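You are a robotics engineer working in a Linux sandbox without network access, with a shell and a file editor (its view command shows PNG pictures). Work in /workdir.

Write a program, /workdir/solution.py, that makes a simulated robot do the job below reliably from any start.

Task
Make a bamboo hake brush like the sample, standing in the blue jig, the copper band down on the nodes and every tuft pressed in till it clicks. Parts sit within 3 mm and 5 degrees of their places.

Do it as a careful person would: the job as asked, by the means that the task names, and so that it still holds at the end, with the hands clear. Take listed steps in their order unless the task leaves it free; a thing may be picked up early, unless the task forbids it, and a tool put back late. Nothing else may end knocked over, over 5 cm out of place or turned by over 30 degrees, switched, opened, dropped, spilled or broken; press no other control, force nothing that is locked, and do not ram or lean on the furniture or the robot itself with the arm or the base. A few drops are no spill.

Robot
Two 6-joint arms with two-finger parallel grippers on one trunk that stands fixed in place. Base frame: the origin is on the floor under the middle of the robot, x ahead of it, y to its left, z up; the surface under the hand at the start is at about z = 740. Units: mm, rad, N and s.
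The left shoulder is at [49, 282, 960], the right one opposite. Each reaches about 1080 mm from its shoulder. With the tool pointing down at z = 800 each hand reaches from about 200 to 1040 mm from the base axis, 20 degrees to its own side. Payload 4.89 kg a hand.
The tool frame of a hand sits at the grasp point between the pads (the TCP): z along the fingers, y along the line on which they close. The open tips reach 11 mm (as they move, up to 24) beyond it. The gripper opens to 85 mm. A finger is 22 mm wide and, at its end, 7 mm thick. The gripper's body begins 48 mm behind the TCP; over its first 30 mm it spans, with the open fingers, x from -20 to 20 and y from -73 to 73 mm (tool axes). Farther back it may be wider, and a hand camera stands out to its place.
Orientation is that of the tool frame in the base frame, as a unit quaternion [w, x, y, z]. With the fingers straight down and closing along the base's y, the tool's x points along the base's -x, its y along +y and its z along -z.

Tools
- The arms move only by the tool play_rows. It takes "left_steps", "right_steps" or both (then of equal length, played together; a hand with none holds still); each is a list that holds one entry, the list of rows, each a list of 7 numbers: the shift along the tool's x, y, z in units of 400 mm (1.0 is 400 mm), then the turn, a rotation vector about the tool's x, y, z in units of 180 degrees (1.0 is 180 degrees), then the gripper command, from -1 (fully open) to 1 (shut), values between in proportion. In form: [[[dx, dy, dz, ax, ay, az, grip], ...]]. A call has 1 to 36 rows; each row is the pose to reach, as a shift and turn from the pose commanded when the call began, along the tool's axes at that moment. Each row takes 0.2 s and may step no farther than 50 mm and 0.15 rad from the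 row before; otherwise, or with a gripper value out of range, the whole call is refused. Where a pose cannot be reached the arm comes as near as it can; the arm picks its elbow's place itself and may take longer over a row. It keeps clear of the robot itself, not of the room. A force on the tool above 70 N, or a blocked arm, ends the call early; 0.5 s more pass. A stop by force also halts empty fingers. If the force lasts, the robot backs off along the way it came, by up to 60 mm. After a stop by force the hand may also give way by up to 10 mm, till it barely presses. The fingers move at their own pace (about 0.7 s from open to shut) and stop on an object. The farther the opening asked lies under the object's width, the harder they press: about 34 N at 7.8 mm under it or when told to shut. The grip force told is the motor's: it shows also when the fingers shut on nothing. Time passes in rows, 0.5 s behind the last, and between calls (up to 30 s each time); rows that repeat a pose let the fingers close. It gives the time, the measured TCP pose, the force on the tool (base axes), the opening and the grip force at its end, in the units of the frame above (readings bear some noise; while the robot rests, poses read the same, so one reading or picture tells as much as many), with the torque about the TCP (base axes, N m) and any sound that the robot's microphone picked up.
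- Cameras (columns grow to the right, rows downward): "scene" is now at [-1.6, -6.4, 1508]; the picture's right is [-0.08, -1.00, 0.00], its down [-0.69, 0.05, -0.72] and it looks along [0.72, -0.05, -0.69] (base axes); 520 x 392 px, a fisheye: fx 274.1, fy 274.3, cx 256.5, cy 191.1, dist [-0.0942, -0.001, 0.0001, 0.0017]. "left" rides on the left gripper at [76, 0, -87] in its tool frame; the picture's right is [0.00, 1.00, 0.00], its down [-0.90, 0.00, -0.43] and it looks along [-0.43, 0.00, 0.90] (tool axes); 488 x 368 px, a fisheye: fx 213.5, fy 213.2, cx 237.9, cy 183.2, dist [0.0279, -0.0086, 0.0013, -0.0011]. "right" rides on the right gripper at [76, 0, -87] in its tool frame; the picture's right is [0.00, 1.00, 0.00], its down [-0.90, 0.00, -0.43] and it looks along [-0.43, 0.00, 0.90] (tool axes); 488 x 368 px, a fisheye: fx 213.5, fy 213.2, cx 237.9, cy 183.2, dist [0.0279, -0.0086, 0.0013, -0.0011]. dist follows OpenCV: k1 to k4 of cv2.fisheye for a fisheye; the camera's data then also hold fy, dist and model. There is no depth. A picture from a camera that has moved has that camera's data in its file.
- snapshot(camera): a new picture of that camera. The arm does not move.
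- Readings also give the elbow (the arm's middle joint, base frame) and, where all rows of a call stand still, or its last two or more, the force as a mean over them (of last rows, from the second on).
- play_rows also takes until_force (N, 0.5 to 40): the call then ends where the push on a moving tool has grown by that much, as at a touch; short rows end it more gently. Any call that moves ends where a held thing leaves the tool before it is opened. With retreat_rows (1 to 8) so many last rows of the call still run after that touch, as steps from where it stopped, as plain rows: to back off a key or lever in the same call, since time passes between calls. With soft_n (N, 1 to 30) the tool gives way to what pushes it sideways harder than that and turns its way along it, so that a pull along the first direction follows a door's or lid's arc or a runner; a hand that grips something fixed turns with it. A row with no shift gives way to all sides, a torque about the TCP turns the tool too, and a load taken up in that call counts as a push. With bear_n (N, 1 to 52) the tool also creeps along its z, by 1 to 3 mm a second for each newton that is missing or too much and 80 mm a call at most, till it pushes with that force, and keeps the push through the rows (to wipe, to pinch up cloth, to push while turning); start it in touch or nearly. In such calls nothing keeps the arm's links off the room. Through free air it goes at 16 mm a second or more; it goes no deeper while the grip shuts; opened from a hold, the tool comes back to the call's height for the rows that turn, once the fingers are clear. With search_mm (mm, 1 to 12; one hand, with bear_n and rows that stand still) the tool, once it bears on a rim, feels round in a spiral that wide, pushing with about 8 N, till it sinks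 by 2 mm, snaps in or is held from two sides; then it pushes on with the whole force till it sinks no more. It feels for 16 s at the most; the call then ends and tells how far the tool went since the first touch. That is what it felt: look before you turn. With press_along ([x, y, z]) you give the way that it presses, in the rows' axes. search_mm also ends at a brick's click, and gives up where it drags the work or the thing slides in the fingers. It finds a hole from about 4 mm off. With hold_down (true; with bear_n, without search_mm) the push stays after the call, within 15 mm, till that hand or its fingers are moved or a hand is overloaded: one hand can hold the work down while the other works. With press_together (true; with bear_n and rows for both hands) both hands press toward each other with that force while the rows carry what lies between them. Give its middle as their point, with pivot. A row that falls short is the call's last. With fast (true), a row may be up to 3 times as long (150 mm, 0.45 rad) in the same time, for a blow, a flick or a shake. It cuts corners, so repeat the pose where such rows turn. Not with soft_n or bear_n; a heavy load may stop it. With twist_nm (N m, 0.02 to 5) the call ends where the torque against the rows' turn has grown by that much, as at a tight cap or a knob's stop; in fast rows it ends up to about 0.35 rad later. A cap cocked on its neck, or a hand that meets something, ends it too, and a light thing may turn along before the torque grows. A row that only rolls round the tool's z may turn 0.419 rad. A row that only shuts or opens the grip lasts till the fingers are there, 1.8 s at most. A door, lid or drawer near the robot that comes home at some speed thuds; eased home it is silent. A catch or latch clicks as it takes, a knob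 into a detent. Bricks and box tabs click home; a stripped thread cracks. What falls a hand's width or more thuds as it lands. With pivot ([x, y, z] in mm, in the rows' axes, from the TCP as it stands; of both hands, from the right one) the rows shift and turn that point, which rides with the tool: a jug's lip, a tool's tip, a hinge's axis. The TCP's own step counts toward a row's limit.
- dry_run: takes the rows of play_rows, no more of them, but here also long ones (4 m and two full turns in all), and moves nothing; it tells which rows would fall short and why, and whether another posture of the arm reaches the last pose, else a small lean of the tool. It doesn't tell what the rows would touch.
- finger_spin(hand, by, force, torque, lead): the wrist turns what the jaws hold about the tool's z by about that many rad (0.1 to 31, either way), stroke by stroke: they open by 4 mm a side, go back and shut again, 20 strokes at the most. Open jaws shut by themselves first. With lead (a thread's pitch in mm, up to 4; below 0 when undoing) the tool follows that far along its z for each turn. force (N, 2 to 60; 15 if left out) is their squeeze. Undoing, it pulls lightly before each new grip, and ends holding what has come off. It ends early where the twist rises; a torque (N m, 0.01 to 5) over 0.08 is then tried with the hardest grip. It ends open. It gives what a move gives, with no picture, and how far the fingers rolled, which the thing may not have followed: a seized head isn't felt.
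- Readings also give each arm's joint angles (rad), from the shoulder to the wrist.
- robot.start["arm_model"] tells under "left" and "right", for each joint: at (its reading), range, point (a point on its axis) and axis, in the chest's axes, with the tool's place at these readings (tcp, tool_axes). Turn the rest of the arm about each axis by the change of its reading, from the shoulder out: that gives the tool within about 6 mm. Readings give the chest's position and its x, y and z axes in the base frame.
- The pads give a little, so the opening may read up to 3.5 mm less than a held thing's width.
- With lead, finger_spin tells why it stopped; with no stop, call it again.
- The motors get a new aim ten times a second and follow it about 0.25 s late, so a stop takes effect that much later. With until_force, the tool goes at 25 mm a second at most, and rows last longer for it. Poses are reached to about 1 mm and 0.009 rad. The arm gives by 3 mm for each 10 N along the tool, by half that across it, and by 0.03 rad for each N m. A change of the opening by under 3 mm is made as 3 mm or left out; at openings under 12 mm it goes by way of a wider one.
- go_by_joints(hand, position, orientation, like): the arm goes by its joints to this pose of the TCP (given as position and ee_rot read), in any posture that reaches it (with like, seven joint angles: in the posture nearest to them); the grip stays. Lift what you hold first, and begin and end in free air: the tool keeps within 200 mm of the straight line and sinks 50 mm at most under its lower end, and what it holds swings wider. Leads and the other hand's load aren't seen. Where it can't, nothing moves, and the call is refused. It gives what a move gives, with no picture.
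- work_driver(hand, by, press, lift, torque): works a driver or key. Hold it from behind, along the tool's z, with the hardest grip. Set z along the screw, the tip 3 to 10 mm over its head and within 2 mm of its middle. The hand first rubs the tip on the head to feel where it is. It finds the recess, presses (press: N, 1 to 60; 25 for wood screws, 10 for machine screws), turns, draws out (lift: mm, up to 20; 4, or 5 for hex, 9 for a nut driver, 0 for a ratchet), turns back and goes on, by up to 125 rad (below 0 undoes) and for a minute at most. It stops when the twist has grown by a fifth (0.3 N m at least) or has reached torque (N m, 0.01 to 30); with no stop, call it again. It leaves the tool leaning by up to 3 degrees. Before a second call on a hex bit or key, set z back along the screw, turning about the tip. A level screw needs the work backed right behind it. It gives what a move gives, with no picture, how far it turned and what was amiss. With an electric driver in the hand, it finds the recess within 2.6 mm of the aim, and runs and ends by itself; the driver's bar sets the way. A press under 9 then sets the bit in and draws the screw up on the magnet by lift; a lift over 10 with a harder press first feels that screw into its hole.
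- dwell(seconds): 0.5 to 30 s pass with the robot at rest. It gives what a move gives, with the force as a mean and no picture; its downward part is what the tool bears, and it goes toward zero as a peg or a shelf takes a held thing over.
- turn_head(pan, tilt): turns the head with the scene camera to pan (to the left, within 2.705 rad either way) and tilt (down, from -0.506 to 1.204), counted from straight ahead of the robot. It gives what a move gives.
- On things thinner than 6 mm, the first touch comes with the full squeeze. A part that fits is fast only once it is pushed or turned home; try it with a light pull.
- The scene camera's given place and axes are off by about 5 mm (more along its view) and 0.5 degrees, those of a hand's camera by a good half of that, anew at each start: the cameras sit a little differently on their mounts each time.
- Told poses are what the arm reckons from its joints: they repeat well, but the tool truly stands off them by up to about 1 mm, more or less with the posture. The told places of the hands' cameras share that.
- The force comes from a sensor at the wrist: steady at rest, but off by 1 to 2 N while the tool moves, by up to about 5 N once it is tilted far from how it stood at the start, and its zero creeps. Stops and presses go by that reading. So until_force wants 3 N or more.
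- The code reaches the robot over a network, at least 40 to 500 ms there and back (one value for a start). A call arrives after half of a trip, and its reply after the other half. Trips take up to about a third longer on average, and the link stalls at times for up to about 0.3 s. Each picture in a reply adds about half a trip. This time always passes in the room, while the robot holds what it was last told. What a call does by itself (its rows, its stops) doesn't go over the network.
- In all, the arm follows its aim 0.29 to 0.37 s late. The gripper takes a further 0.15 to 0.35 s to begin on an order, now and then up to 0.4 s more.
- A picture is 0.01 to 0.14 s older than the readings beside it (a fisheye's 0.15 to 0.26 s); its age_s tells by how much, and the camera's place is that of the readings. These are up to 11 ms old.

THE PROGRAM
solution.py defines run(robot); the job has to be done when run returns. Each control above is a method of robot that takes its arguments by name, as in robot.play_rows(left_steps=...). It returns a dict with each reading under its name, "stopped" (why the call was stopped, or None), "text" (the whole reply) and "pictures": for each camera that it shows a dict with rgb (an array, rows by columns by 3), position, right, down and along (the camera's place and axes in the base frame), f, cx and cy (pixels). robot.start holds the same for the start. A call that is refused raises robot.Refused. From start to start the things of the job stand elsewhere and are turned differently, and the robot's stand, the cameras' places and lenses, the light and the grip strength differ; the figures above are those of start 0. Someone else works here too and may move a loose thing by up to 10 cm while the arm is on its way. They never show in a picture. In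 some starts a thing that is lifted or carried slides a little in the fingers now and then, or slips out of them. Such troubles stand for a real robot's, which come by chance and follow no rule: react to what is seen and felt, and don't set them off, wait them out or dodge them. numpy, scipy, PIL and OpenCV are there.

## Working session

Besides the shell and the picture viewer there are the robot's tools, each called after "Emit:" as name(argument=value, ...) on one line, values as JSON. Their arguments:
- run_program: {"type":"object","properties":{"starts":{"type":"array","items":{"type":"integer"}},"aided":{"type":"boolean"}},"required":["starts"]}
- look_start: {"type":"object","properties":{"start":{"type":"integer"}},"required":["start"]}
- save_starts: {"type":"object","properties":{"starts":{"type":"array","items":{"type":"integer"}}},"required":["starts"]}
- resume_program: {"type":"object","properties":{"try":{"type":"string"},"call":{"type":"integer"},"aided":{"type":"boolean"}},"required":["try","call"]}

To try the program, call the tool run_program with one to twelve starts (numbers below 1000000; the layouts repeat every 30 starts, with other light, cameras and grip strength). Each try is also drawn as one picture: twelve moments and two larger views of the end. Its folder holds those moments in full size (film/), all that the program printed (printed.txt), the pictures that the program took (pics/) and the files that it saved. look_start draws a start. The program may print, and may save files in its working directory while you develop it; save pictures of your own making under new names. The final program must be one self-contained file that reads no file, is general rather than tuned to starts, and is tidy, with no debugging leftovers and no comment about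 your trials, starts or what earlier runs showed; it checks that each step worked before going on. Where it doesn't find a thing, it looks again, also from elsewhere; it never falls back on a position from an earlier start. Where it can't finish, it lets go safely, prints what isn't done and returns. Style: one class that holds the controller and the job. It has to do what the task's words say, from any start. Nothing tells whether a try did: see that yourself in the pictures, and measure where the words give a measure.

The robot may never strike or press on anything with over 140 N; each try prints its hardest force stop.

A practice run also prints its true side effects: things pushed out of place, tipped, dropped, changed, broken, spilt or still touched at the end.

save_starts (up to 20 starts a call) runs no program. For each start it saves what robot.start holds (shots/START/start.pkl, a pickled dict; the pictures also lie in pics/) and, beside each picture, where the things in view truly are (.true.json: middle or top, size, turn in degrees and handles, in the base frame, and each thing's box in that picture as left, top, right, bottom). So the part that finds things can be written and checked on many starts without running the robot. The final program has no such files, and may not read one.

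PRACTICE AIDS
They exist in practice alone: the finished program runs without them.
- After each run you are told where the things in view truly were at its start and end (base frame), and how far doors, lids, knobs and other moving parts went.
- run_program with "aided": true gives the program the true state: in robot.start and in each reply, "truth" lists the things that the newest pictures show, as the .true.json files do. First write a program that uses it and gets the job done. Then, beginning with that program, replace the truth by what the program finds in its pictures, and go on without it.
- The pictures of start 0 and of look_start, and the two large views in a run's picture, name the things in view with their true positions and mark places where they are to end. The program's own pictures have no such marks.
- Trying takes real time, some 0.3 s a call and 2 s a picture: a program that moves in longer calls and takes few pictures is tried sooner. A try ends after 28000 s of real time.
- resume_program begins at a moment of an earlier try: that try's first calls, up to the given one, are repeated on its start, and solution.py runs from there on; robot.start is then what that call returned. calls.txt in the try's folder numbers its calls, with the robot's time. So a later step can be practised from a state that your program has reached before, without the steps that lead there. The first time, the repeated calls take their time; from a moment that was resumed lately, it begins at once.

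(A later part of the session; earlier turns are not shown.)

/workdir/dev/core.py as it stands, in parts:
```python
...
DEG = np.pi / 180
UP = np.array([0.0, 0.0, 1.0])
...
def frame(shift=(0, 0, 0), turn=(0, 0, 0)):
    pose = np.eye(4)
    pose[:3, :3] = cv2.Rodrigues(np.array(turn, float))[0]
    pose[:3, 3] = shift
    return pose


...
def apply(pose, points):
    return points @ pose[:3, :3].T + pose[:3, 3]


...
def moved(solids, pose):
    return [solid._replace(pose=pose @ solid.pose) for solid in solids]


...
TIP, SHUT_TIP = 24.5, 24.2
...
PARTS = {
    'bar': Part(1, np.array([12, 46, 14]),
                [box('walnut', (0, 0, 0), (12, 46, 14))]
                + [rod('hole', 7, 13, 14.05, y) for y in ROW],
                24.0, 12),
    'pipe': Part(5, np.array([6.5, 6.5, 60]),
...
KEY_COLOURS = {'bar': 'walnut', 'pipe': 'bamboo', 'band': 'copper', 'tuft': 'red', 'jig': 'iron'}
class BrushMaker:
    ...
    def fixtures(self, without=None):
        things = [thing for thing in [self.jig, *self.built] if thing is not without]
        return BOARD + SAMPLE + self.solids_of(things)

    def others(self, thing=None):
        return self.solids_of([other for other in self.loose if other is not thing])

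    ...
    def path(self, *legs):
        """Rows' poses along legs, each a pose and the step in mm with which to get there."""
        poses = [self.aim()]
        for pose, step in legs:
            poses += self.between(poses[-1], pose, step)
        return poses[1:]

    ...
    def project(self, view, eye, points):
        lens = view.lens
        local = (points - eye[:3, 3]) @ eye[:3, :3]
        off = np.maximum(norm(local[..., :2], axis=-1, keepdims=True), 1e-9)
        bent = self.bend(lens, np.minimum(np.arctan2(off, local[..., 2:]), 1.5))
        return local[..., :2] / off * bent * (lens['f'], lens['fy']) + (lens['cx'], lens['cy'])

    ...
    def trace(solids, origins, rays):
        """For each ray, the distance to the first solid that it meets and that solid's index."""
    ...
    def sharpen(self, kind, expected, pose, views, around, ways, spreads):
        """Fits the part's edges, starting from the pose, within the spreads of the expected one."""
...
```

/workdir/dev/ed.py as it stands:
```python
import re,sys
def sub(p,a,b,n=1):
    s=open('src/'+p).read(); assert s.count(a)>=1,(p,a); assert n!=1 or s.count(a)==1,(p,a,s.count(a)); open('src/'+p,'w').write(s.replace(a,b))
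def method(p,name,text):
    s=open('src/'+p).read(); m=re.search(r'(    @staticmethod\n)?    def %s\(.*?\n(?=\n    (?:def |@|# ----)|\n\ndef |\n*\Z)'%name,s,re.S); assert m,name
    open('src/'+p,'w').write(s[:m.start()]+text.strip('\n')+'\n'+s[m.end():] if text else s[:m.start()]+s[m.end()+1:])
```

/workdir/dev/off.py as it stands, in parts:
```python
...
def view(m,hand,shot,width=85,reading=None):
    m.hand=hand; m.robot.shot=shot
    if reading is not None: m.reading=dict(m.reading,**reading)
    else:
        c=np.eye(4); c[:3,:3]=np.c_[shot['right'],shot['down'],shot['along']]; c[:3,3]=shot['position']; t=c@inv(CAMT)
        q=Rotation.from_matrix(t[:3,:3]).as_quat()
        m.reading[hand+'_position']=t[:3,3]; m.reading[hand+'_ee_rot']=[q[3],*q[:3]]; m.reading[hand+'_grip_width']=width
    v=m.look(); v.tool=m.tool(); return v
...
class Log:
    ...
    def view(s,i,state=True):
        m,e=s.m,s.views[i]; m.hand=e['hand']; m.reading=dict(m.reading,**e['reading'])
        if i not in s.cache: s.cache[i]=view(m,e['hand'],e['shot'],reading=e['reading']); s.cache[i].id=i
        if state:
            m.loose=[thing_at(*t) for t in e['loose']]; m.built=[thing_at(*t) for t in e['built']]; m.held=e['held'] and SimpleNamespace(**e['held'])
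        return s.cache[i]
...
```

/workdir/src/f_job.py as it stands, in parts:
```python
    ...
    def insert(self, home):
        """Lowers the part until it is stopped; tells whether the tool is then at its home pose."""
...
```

```bash
cd /workdir; grep -v "^         \|measure" runs/014_start25/log.txt | cut -c1-165 | sed -n 1,135p
```

```text
  27.2 #13 calibrated left mount [-0.94 -0.13 -2.83] [-0.21  0.14  0.03] board [650.64  85.38 749.  ] -0.056794308344437  | est-true [0.6 0.4 0. ] yaw -90.0 tilt 0
  63.5 #28 calibrated right mount [ 1.58  2.63 -2.41] [0.13 0.3  0.11] board [650.2   84.17 748.7 ] 0.0359342830523203  | est-true [ 0.2 -0.8 -0.3] yaw -90.0 tilt 0
  76.3 #32 stock True views [1, 5, 6, 7, 11, 12] cpu 5.1
  76.3 #32 CHOOSE tuft [-51.68 -91.61   6.8 ] z[-0.08  1.    0.  ] y-85.3 right head -85 pitch -0 open 29.6 to [-100.  -105.     6.8] z[0. 1. 0.] y-90.0 head -90 pit
  94.6 #38   test slide 7.7 6.6
Trouble: the fingers did not close on the tuft.
 108.1 #45 stock True views [15, 16] cpu 0.1
 108.1 #45 CHOOSE tuft [-51.67 -91.43   6.8 ] z[-0.05  1.    0.  ] y-87.3 right head -87 pitch -0 open 29.6 to [-100.  -105.     6.8] z[0. 1. 0.] y-90.0 head -90 pit
 121.4 #51   test slide 5.9 3.1
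Trouble: the fingers did not close on the tuft.
 133.2 #57 stock True views [19, 20] cpu 0.2
 133.2 #57 CHOOSE tuft [-52.64 -92.31   6.8 ] z[-0.08  1.    0.  ] y-85.2 right head -85 pitch -0 open 29.6 to [-100.  -105.     6.8] z[-0.  1.  0.] y-90.0 head -90 
 146.4 #63   test slide 4.3 4.1
 148.3 #64   picked True w 14.0 33.0  | est-true [ 0.6 -0.3  2.6] yaw -175.0 tilt 88
 151.1 #66   held 23 px [ 1.92  2.88  1.16  1.06 -0.   -1.5   0.  ] shift [ 0.77 -0.18  1.69] turn [-0.   -1.43 -0.  ] w 14.0  | est-true [0.1 0.9 1. ] yaw -179.0 ti
 151.1 #66   test error foot [ 1.39 -0.26 -1.25] swing [0.37 2.57 0.2 ]
 153.8 #68   held 24 px [ 0.82  1.07  1.14  1.13 -0.01  1.5  -0.1 ] shift [-0.13 -0.07 -0.09] turn [ 0.   -0.06 -0.  ] w 14.0  | est-true [ 0.3 -0.7 -1.5] yaw 180.0 
 157.1 #69     touch 3 True tool [ -99.97 -107.61   29.1 ] F [-0.2  0.1  0.8]  | est-true [-0.  -1.  -1.6] yaw 180.0 tilt 88
 160.0 #71   let go [-100.27 -105.12    5.66] z[-0.    1.   -0.01] y64.5  | est-true [-0.  -1.  -1.6] yaw 180.0 tilt 88 real 164
 160.0 #71 CHOOSE tuft [-100.27 -105.12    6.8 ] z[-0.  1.  0.] y-90.0 right head -90 pitch -45 open 29.6 to [-100.  -140.    24.5] z[-0.  0.  1.] y-90.0 head -90 pi
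 173.0 #77   test slide 6.7 5.1
Trouble: the fingers did not close on the tuft.
 186.4 #84 stock True views [27, 28] cpu 0.1
 186.4 #84 CHOOSE tuft [ -98.64 -105.9     6.8 ] z[-0.09  1.    0.  ] y-84.8 right head -85 pitch -45 open 29.6 to [-100.  -140.    24.5] z[0. 0. 1.] y-90.0 head -90
 200.6 #90   test slide 1.7 -9.6
Trouble: the fingers did not close on the tuft.
 215.0 #97 stock True views [31, 32] cpu 0.1
 215.0 #97 CHOOSE tuft [ -94.82 -105.76    6.8 ] z[-0.08  1.    0.  ] y-85.6 right head -86 pitch -45 open 29.6 to [-100.  -140.    24.5] z[-0.  0.  1.] y-90.0 head 
 230.3 #104   test slide 6.6 2.5
Trouble: the fingers did not close on the tuft.
 243.5 #111 stock True views [35, 36] cpu 0.1
 243.5 #111 CHOOSE tuft [ -87.22 -106.94    6.8 ] z[-0.06  1.    0.  ] y-86.4 right head -86 pitch -30 open 29.6 to [-120.  -105.    24.5] z[0. 0. 1.] y-90.0 head -9
 259.4 #118   picked True w 14.0 33.2  | est-true [-0.2 -1.  -0.6] yaw 3.0 tilt 89
 264.3 #120   held 39 px [0.52 1.74 1.   0.82 0.   0.   0.  ] shift [-0.07 -0.02 -0.04] turn [-0.   -0.01  0.  ] w 14.0  | est-true [ 0.3 -0.1 -0.3] yaw -45.0 tilt 1
 267.5 #121     touch 3 True tool [-119.78 -126.2    39.6 ] F [ 0.2 -1.1  2.7]  | est-true [ 0.3 -0.4 -0.3] yaw -45.0 tilt 1
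 270.5 #123   let go [-119.97 -104.48   24.98] z[ 0.02 -0.01  1.  ] y-90.2  | est-true [ 0.3 -0.4 -0.3] yaw -45.0 tilt 0 real 289
 270.5 #123 CHOOSE bar [145.22 185.68  14.  ] z[0. 0. 1.] y93.7 left head -86 pitch -0 open 40.0 final cpu 0.1
 289.6 #131   test slide 5.9 -7.1
 291.4 #132   picked True w 23.9 33.5  | est-true [-0.2 -0.7  6.5] yaw 93.0 tilt 1
 291.4 #133     !!SLID bar [70.47 53.67 65.76] tilt 0 w 0.0 25.7 
Trouble: the part slipped out of the fingers.
 300.6 #137 stock True views [42, 43] cpu 0.9
 300.6 #137 CHOOSE bar [54.43 73.95 14.  ] z[0. 0. 1.] y92.5 left head -88 pitch 20 open 40.0 to [100.  70.  14.] z[0. 0. 1.] y90.0 head -90 pitch 20 cpu 0.1
 314.0 #143   test slide 2.8 7.8
 315.7 #144   picked True w 23.9 32.7  | est-true [-0.4  2.6  0.4] yaw 93.0 tilt 0
 318.6 #146   held 46 px [ 1.69  1.02  1.02  1.    0.   -0.75  0.54] shift [ 0.1  -0.29 -0.  ] turn [-0.   -0.02  0.  ] w 23.9  | est-true [-0.2  2.5 -0. ] yaw 90.0 
 318.6 #146   test error foot [ 3.93 -0.35  1.29] swing [0.23 7.98 0.06]
 321.4 #148   held 47 px [ 0.18  0.29  1.01  1.   -0.   -0.74 -0.17] shift [ 0.16 -0.07  0.  ] turn [ 0.  0. -0.] w 23.9  | est-true [0.2 0.4 0.3] yaw 90.0 tilt 0
 324.5 #149     touch 3 True tool [100.18  81.22  44.7 ] F [-0.7  0.5  2.9]  | est-true [ 0.6  1.3 -0.1] yaw 90.0 tilt 0
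 327.4 #151   let go [99.9  70.04 13.89] z[0. 0. 1.] y90.0  | est-true [-0.4  1.3 -0.1] yaw 90.0 tilt 0 real 381
 327.4 #151 CHOOSE bar [99.9  70.04 14.  ] z[0. 0. 1.] y90.0 left head -90 pitch -0 open 40.0 final cpu 0.0
 338.5 #157   test slide 7.0 -4.2
 340.3 #158   picked True w 23.9 32.6  | est-true [ 0.3 -0.6  7.4] yaw 90.0 tilt 0
 343.2 #160   held 50 px [ 6.99  4.19  1.2   1.16  0.    3.   -6.  ] shift [ 0.99 -0.16  6.28] turn [ 0.    0.69 -0.  ] w 23.9  | est-true [ 0.  -0.3  1.2] yaw 90.0 
 343.2 #160   test error foot [-1.69 -0.16 -0.86] swing [-0.   -3.68  0.04]
 346.1 #162   held 51 px [ 0.29  0.25  1.01  1.   -0.   -0.4  -1.4 ] shift [0.22 0.02 0.08] turn [-0.    0.06  0.  ] w 23.9  | est-true [0.7 0.3 0.3] yaw 90.0 tilt 0
 350.4 #163     touch 4 True tool [0.14 0.43 0.11] F [ 0.4 -0.2  0.7]  | est-true [0.8 0.5 0.1] yaw 90.0 tilt 0
 353.4 #165   let go [ 0.18  0.14 28.11] z[ 0. -0.  1.] y90.1  | est-true [0.8 0.5 0.1] yaw 90.0 tilt 0 real 429
 356.4 #167 CHOOSE pipe [-39. 148.  64.] z[0. 0. 1.] y90.0 left head -90 pitch -0 open 28.8 final cpu 0.2
 365.9 #173   test slide 5.2 1.9
 367.6 #174   picked True w 12.7 32.9  | est-true [0.4 1.8 4.9] yaw -90.0 tilt 0
 370.6 #176   held 55 px [ 1.13  6.62  1.18  1.16  0.   -2.01 -6.01] shift [-0.86  0.12  4.17] turn [-0.   -1.87  0.  ] w 12.7  | est-true [0.7 1.2 0.4] yaw -90.0 ti
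 370.6 #176   test error foot [ 0.61 -0.05 -0.82] swing [ 0.17 -0.09 -0.22]
 373.2 #178   held 56 px [ 0.26  1.29  1.02  1.02  0.   -1.61 -1.5 ] shift [ 0.01 -0.15  0.02] turn [ 0.   -0.01 -0.  ] w 12.7  | est-true [ 0.2  0.1 -0.1] yaw -90.0
 378.5 #179     touch 4 True tool [-0.08 -0.38 -0.11] F [-0.2  0.3  1.3]  | est-true [ 0.   0.3 -0.1] yaw -90.0 tilt 0
 381.4 #181   let go [  0.43 -33.11  77.88] z[-0.  0.  1.] y90.0  | est-true [ 0.   0.3 -0.1] yaw -90.0 tilt 0 real 479
 381.4 #181 CHOOSE pipe [-39. 195.  64.] z[0. 0. 1.] y90.0 left head -90 pitch -0 open 28.8 final cpu 0.2
 392.2 #187   picked True w 12.7 32.8  | est-true [0.5 0.6 0. ] yaw -90.0 tilt 0
 395.5 #189   held 59 px [ 0.41  0.38  1.05  0.98  0.   -1.99 -0.69] shift [-0.03 -0.04  0.  ] turn [-0.   -0.03 -0.  ] w 12.7  | est-true [ 0.4  0.4 -0. ] yaw -90.0
 400.8 #190     touch 4 True tool [ 0.58  0.43 -0.2 ] F [-0.4 -0.2  0.8]  | est-true [ 0.2  0.7 -0.2] yaw -90.0 tilt 0
 403.7 #192   let go [  0.53 -16.66  77.8 ] z[-0.  0.  1.] y90.2  | est-true [ 0.2  0.7 -0.2] yaw -90.0 tilt 0 real 517
 403.7 #192 CHOOSE pipe [-41. 244.  64.] z[0. 0. 1.] y90.0 left head -90 pitch -0 open 28.8 final cpu 0.1
 414.6 #198   test slide 5.1 2.3
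 416.3 #199   picked True w 12.7 33.0  | est-true [0.7 2.  5.3] yaw -90.0 tilt 0
 419.8 #201   held 62 px [  1.54   0.48  -8.88  -0.29   0.    -3.44 -16.53] shift [-0.03 -0.09 -0.  ] turn [-0.   -0.02  0.  ] w 12.7  | est-true [0.6 2.2 5.2] yaw -
 419.8 #201   test error foot [ 4.38 -0.08 -5.03] swing [ 0.    2.25 -0.22]
 422.4 #203   held 63 px [ 0.43  0.62  1.38  1.01  0.   -0.17 -8.89] shift [ 0.03  0.01 -0.  ] turn [-0.    0.03 -0.  ] w 12.7  | est-true [0.6 0.2 0.6] yaw -90.0 ti
 427.7 #204     touch 4 True tool [0.27 0.24 0.5 ] F [-0.   0.2  1.1]  | est-true [ 0.  -0.2  0.5] yaw -90.0 tilt 0
 430.6 #206   let go [ 0.37 -0.54 78.5 ] z[ 0. -0.  1.] y90.0  | est-true [ 1.  -0.2  0.5] yaw -90.0 tilt 0 real 565
 430.6 #206 CHOOSE pipe [-40. 292.  64.] z[0. 0. 1.] y90.0 left head -90 pitch -0 open 28.8 final cpu 0.1
 441.7 #212   picked True w 12.7 32.6  | est-true [0.4 0.2 0. ] yaw -90.0 tilt 0
 445.2 #214   held 66 px [ 0.72  0.57  1.78  0.92 -0.   -0.93 -5.21] shift [ 0.02 -0.03 -0.01] turn [-0.    0.02  0.  ] w 12.7  | est-true [ 0.  -0.1 -0.5] yaw -90.0
 450.4 #215     touch 4 True tool [ 0.15 -0.26 -0.09] F [ 0.  -0.1  1.7]  | est-true [ 0.8  0.2 -0.1] yaw -90.0 tilt 0
 453.6 #217   let go [ 0.14 15.81 77.91] z[-0.  0.  1.] y90.2  | est-true [ 0.8  0.2 -0.1] yaw -90.0 tilt 0 real 604
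 453.6 #217 CHOOSE pipe [-41. 340.  64.] z[0. 0. 1.] y90.0 left head -90 pitch -0 open 28.8 final cpu 0.0
 464.6 #223   test slide 13.6 2.1
 466.5 #224   picked True w 12.7 32.8  | est-true [ 0.1  1.3 13.2] yaw -90.0 tilt 0
 470.2 #226   held 69 px [  1.05   1.92 -32.24   0.87   0.    -2.5  -18.01] shift [-0.01  0.01 -0.02] turn [0.   0.02 0.  ] w 12.7  | est-true [ 0.   1.9 12.9] yaw -
 470.2 #226   test error foot [  3.84   0.27 -13.17] swing [-0.24  2.04 -0.22]
 473.0 #228   held 70 px [ 0.5   1.07  1.25  1.11  0.03 -1.11 -6.7 ] shift [ 0.    0.22 -0.01] turn [0.   0.01 0.  ] w 12.7  | est-true [0.4 0.4 0.5] yaw -90.0 tilt 
 478.2 #229     touch 4 True tool [-0.12 -0.32 -0.08] F [-0.1 -0.2  1.8]  | est-true [ 0.  -0.3 -0.1] yaw -90.0 tilt 0
 481.2 #231   let go [-0.67 32.27 77.92] z[-0. -0.  1.] y90.0  | est-true [ 0.  -0.3 -0.1] yaw -90.0 tilt 0 real 649
 484.5 #233 CHOOSE band [  86.97 -133.11    7.5 ] z[0. 0. 1.] y177.2 left head -3 pitch -0 open 39.0 final cpu 0.0
 496.9 #239   test slide 2.0 -11.0
 498.8 #240   picked True w 22.8 32.8  | est-true [ 1.4 -0.4  1.5] yaw 176.0 tilt 0
 504.1 #242   held 74 px [ 0.33  0.04  1.34  0.96  0.   -0.11 -4.48] shift [ 0.07 -0.03 -0.01] turn [0.   0.01 0.  ] w 22.8  | est-true [ 0.4 -1.6  1.3] yaw 90.0 til
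 504.1 #242   test error foot [-2.06  0.   -1.7 ] swing [ -0.24 -11.12   0.1 ]
 507.1 #244   held 75 px [ 0.81  1.76  1.05  1.03  0.01 -0.62 -2.15] shift [0.61 0.05 0.05] turn [ 0.   -0.05 -0.  ] w 22.8  | est-true [ 0.6 -0.2  0.4] yaw 90.0 til
 513.3 #245     touch 4 True tool [ 0.54 -0.44  0.33] F [ 0.4 -0.2  0.4]  | est-true [ 0.3 -0.3 -0.2] yaw 90.0 tilt 0
 516.4 #247   let go [ 0.7  -0.71 96.83] z[ 0. -0.  1.] y90.2  | est-true [ 1.3 -0.3 -0.2] yaw 90.0 tilt 0 real 706
 516.4 #247 CHOOSE tuft [-119.97 -104.48   24.5 ] z[0. 0. 1.] y-90.0 left head 90 pitch -0 open 29.5 final cpu 0.3
 532.8 #254   picked True w 14.0 32.9  | est-true [ 0.2  0.6 -0.6] yaw -45.0 tilt 1
 536.5 #256   held 78 px [0.41 0.86 1.   0.98 0.   0.   0.  ] shift [-0.01 -0.13  0.  ] turn [ 0.   -0.02  0.  ] w 14.0  | est-true [ 0.9  0.7 -0.7] yaw -45.0 tilt 1
 540.9 #257     touch 4 True tool [-0.24 -0.07  0.7 ] F [-0.4  0.5  1.7]  | est-true [ 0.1  1.1 -0.8] yaw -45.0 tilt 1
 540.9 #258     !!SLID tuft [-0.07  0.22 -3.6 ] tilt 0 w 14.0 33.0 touch
 540.9 #258     ['heard: snap']
 543.5 #258     touch 17 False tool [  1.43  33.42 174.1 ] F [-0.7 -0.3 15.2]  | est-true [ 0.4  1.1 -4.4] yaw -45.0 tilt 0
 546.5 #260   let go [  1.7   33.68 148.6 ] z[-0.01 -0.    1.  ] y-89.9  | est-true [ 1.4  1.1 -5.4] yaw -45.0 tilt 0 real 751
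 546.5 #260 CHOOSE tuft [ -40.  -291.    31.5] z[0. 0. 1.] y90.0 right head 90 pitch -0 open 29.5 final cpu 0.2
Trouble: the tuft is not where it was.
 564.9 #269 stock True views [80, 81] cpu 0.1
 564.9 #269 CHOOSE tuft [  0.   32.6 153.5] z[0. 0. 1.] y90.0 left head 90 pitch -0 open 29.5 final cpu 0.3
 579.9 #276   test slide 3.1 -9.3
 581.7 #277   picked True w 14.0 33.0  | est-true [0.1 2.2 3.1] yaw -45.0 tilt 1
 581.7 #278     !!SLID tuft [-3.4   0.38  0.82] tilt 7 w 14.0 33.0 
 584.6 #279   held 84 px [0.35 0.78 1.03 0.93 0.   0.   0.7 ] shift [ 0.04 -0.09  0.02] turn [-0.    0.01  0.  ] w 14.0  | est-true [ 0.6 -0.8  3.5] yaw -45.0 tilt 7
 584.6 #279   test error foot [-5.77 -0.13 -2.85] swing [ 0.08 -9.   -0.06]
 587.7 #281   held 85 px [ 2.9   6.11  0.69  0.54 -0.01 -0.81  5.14] shift [-0.99 -0.29 -3.65] turn [ 0.    1.19 -0.  ] w 14.0  | est-true [ 0.8 -1.5  3.1] yaw -44.0
 591.3 #282     touch 4 True tool [ 0.3  -0.36  7.06] F [-0.3 -0.6  2.3]  | est-true [ 0.8 -2.1  3.6] yaw -44.0 tilt 16
 592.9 #283     touch 8 True tool [ 0.5  -0.56  6.86] F [ 0.3 -0.3  2.6]  | est-true [ 1.  -2.3  3.4] yaw -44.0 tilt 17
 596.6 #285     touch 4 True tool [-0.3  -0.08  6.86] F [-0.3  0.1  2. ]  | est-true [ 0.1 -2.3  3.4] yaw -44.0 tilt 17
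 598.2 #286     touch 8 True tool [-0.4  -0.08  6.56] F [ 0.  -0.7  2.7]  | est-true [ 0.1 -2.4  3.1] yaw -44.0 tilt 17
 602.1 #288     touch 4 True tool [-0.3  -0.54  6.56] F [ 0.2 -0.6  1.9]  | est-true [ 0.1 -2.8  3.1] yaw -44.0 tilt 17
 603.8 #289     touch 8 True tool [-0.6  -0.24  6.26] F [ 0.  -0.9  2.5]  | est-true [-0.1 -2.6  2.8] yaw -44.0 tilt 17
 607.7 #291     touch 4 True tool [0.1  0.24 6.46] F [-0.2 -0.5  2.2]  | est-true [ 0.  -2.5  3. ] yaw -44.0 tilt 17
 609.2 #292     touch 8 True tool [ 0.1  -0.16  6.06] F [-0.6 -1.1  2.9]  | est-true [ 1.1 -3.   2.6] yaw -44.0 tilt 18
 613.2 #294     touch 4 True tool [-0.1   0.14  6.06] F [-0.6 -0.2  1.7]  | est-true [ 0.8 -2.6  2.6] yaw -44.0 tilt 18
 614.8 #295     touch 8 True tool [-0.1  -0.26  5.76] F [-0.2 -0.9  2.8]  | est-true [ 0.9 -2.1  3.3] yaw -43.0 tilt 18
 617.4 #297   held 86 px [ 0.33  1.79  0.96  1.72 -0.   -0.12  0.69] shift [-0.11 -0.07 -0.07] turn [-0.   -0.01 -0.  ] w 14.0  | est-true [ 0.7 -2.2  3.5] yaw -43.0
 621.2 #298     touch 4 True tool [-0.31 -0.56  5.3 ] F [-0.3 -0.4  2. ]  | est-true [ 0.1 -2.1  2.8] yaw -43.0 tilt 19
 622.8 #299     touch 8 True tool [-0.41 -0.46  5.  ] F [-0.2 -0.6  2.4]  | est-true [ 1.  -3.   3.5] yaw -43.0 tilt 20
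 622.8 #300     !!SLID tuft [ 0.41 -0.36 -5.47] tilt 21 w 14.0 32.6 touch
 625.5 #300     touch 17 False tool [ -0.35  13.02 176.1 ] F [-0.4 -3.7 14.8]  | est-true [ 0.7 -1.6 -1.8] yaw -43.0 tilt 21
 628.4 #302   let go [  0.01  16.02 152.19] z[0. 0. 1.] y90.0  | est-true [ 0.7  0.4 -2.8] yaw -43.0 tilt 20 real 915
 636.7 #306     touch 20 True tool [  0.95  11.72 202.2 ] F [-0.1 -0.1  1.8] None
```

```bash
cd /workdir; export OMP_NUM_THREADS=1 OPENBLAS_NUM_THREADS=1; cat > /tmp/e.py <<'E'
import sys; sys.path.insert(0,'dev')
from ed import *
method('f_job.py','check_held','''    def after_slide(self, view, expected):
        """The held part's pose, changed if the picture shows it to have slid or swung.

        Either moves the part's ends along the line that runs between the fingers in the picture.
        """
        def along_line(values):
            return np.mean([map_coordinates(values, (rows, columns + shift), order=1)
                            for shift in range(-2, 3)], 0)

        def slid(drop, swing):
            return frame(pad + drop * tool[:3, 2], swing * DEG * tool[:3, 1]) @ frame(-pad) @ expected

        def score(option):
            index = self.trace(moved(solids, slid(*option)), eye[:3, 3], rays)[1]
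            return evidence[index, range(len(rows))].sum() / 2 - 0.04 * norm(option)

        kind, tool, eye = self.held.kind, self.tool(), self.eye(view)
        solids, pad = PARTS[kind].solids, apply(tool, (TIP - 10) * UP)
        near, far = self.project(view, eye, apply(tool, np.outer((-5, 115), UP)))
        rows = np.arange(0.15, 0.79, 0.5 / len(view.light)) * len(view.light)
        columns = near[0] + (rows - near[1]) * (far[0] - near[0]) / (far[1] - near[1])
        rays = self.rays(view, eye, np.column_stack([columns, rows]))
        chance, light = along_line(view.chance[KEY_COLOURS[kind]]), along_line(view.light)
        signs = {KEY_COLOURS[kind]: 2 * chance - (1.5 if kind == 'tuft' else 1),
                 'hole': np.clip(2 * (np.average(light, weights=chance ** 4 + 1e-9) - light) - 0.5, -1, 1)}
        evidence = np.array([signs.get(solid.face, 0 * rows) for solid in solids] + [0 * rows])
        best = max(product(range(-5, 24), np.arange(-16, 16.1, 0.5)), key=score)
        firm = max(map(score, product((-1, 0, 1), (-0.5, 0, 0.5))))
        self.slide = np.r_[best, score(best) - firm]
        return slid(*best) if score(best) > firm + 3 else expected

    def check_held(self, view):
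        """Gives the held part's pose as the picture shows it, and notes how it lies in the fingers."""
        kind, tool = self.held.kind, self.tool()
        part, pose = PARTS[kind], self.after_slide(view, tool @ self.held.pose)
        x, y, z = tool[:3, :3].T
        swing = y / part.half.max()
        arm = pose[:3, 3] - apply(tool, (TIP - 10) * UP)
        ways = np.array([[*z, 0, 0, 0], [*np.cross(swing, arm), *swing], [*x, 0, 0, 0], [*y, 0, 0, 0]])
        spreads = (0.2, 0.2, 0.2, 0.3) if part.solids[0].round else (0.3, 0.3, 1, 0.6)
        pose = self.sharpen(kind, pose, pose, [view], self.fixtures() + self.others(), ways, spreads)
        self.held.pose = inv(tool) @ pose
        return pose
''')
E
python3 /tmp/e.py && N=14 python3 dev/t8.py barbandpipetuft 13 14
```

```text
bar firm 13 med [-0.1  -0.03  0.03  0.04] mad [0.43 0.24 0.05 0.05] p90 [0.63 0.57 0.09 0.08] bad 0 cpu 0.57
bar slid 14 med [-0.4   0.36  0.3   0.41] mad [0.64 0.41 0.64 0.66] p90 [1.56 0.54 2.53 1.08] bad 2 cpu 0.56
    14:17 15 dz 5.2 sw 6.3 [-1.68  0.01  2.73] -0.4 [ 8.    6.   56.94]
    14:29 15 dz 2.0 sw -3.9 [ 3.48 -0.35 -6.28] -5.6 [-1.   -9.5  26.36]
pipe firm 52 med [ 0.01  0.05 -0.    0.01] mad [0.04 0.08 0.01 0.02] p90 [0.07 0.21 0.03 0.03] bad 0 cpu 0.36
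pipe slid 33 med [-0.02 -0.04  1.49  0.05] mad [0.67 0.09 2.59 0.65] p90 [1.98 0.27 4.86 1.17] bad 22 cpu 0.35
    13:13 25 dz 13.4 sw 7.0 [-1.6  -0.2   1.49] -1.0 [15.   6.  17.5]
    14:17 23 dz 10.4 sw 9.4 [-0.41 -0.07  4.65] 1.1 [16.   10.5  47.63]
    14:17 27 dz 13.5 sw -9.6 [ 1.79 -0.08 -5.08] -0.4 [  9.   -10.    25.24]
    14:17 35 dz 14.0 sw 6.5 [-1.79 -0.12  2.69] 0.1 [17.    6.5  21.17]
    14:20 20 dz 11.5 sw 10.2 [-0.67 -0.07  4.52] 0.7 [17.   11.   46.23]
    14:20 24 dz 1.3 sw -0.9 [ 2.04  0.28 -1.3 ] 0.9 [ 0.   -1.    0.11]
    14:20 34 dz 6.7 sw 4.9 [-2.4   0.1   2.31] -0.9 [ 9.    4.   13.22]
    14:22 21 dz 3.3 sw 10.2 [ 0.14 -0.01  2.83] 0.7 [ 7.   11.   17.89]
    14:22 25 dz 1.9 sw -7.6 [2.61 0.03 0.07] 1.6 [ 2.   -6.   18.54]
    14:22 29 dz 11.9 sw 7.3 [ 0.51 -0.05  5.49] 1.2 [18.    8.5  30.17]
    14:22 33 dz 11.0 sw 3.7 [-0.38 -0.32  2.87] -0.2 [14.    3.5  22.29]
    14:23 19 dz 7.7 sw 7.2 [0.84 0.08 2.67] 1.3 [11.    8.5  34.22]
    14:23 27 dz 8.0 sw -4.9 [ 1.1   0.29 -3.17] -0.1 [ 5.  -5.  16.2]
    14:23 31 dz 10.1 sw 6.5 [-0.46  0.25  2.56] 0.5 [13.    7.   29.88]
band firm 10 med [ 0.03 -0.17  0.01 -0.01] mad [0.28 0.29 0.02 0.01] p90 [0.66 0.41 0.03 0.06] bad 0 cpu 0.31
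band slid 7 med [-0.07 -0.05 -0.61 -0.27] mad [0.2  0.12 1.22 0.95] p90 [0.94 0.52 1.87 2.52] bad 1 cpu 0.31
    14:28 40 dz 3.1 sw 5.5 [-0.2  -0.05  1.56] -4.0 [ 5.   1.5 10.5]
tuft firm 56 med [-0.05  0.03 -0.   -0.06] mad [0.07 0.07 0.04 0.07] p90 [0.19 0.22 0.09 0.21] bad 2 cpu 0.60
    13:0 20 dz 0.0 sw 0.0 [ 1.72 -0.02 -0.63] 5.5 [-1.    5.5   4.17]
    13:6 18 dz 0.0 sw -0.0 [ 0.46 -0.08  4.3 ] 1.3 [5.   1.5  4.93]
tuft slid 36 med [-0.2  -0.02 -1.    0.34] mad [0.89 0.09 1.92 0.99] p90 [3.07 0.21 3.99 3.44] bad 18 cpu 0.59
    14:17 59 dz 14.2 sw -9.3 [ 3.28 -0.11 -4.27] 1.2 [10.   -8.    7.79]
    14:20 42 dz 4.4 sw -3.1 [ 2.42 -0.4  -4.3 ] 3.2 [ 4.   -3.    1.29]
    14:20 46 dz 13.4 sw -10.6 [ 2.27 -0.22 -3.65] 0.1 [ 10.   -10.5    6.14]
    14:20 58 dz 10.1 sw -6.3 [ 2.61 -0.09 -2.  ] 2.7 [ 8.   -3.5   6.32]
    14:21 19 dz 9.7 sw -0.6 [-0.89 -0.02 -2.73] -1.1 [ 7.   -1.5   6.61]
    14:21 26 dz 11.0 sw -7.3 [-1.16 -0.09 -0.48] -3.1 [ 11.  -10.5   6.2]
    14:23 48 dz 9.6 sw -7.8 [ 1.42 -0.04 -3.72] -0.3 [ 6.   -8.    3.22]
    14:23 52 dz 17.2 sw -10.2 [ 4.64 -0.04 -6.11] 2.2 [11.   -8.   10.02]
    14:24 44 dz 3.1 sw -3.6 [ 2.29  0.19 -3.02] 3.6 [ 3.   -3.5   0.09]
    14:24 52 dz 12.4 sw -2.7 [ 3.78 -0.02 -2.46] 6.2 [10.    3.5  14.49]
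    14:25 23 dz 4.0 sw -4.0 [ 0.66 -0.19 -2.25] 4.1 [2.   0.   0.98]
    14:28 48 dz 16.0 sw -5.8 [ 3.58 -0.09 -2.95] 3.6 [13.   -2.   15.33]
    14:28 52 dz 16.0 sw 5.1 [-1.7  -0.18  3.04] -0.6 [19.    4.5  18.78]
    14:28 56 dz 11.9 sw -7.2 [ 2.85 -0.06 -1.84] 3.0 [10.   -4.    9.48]
```

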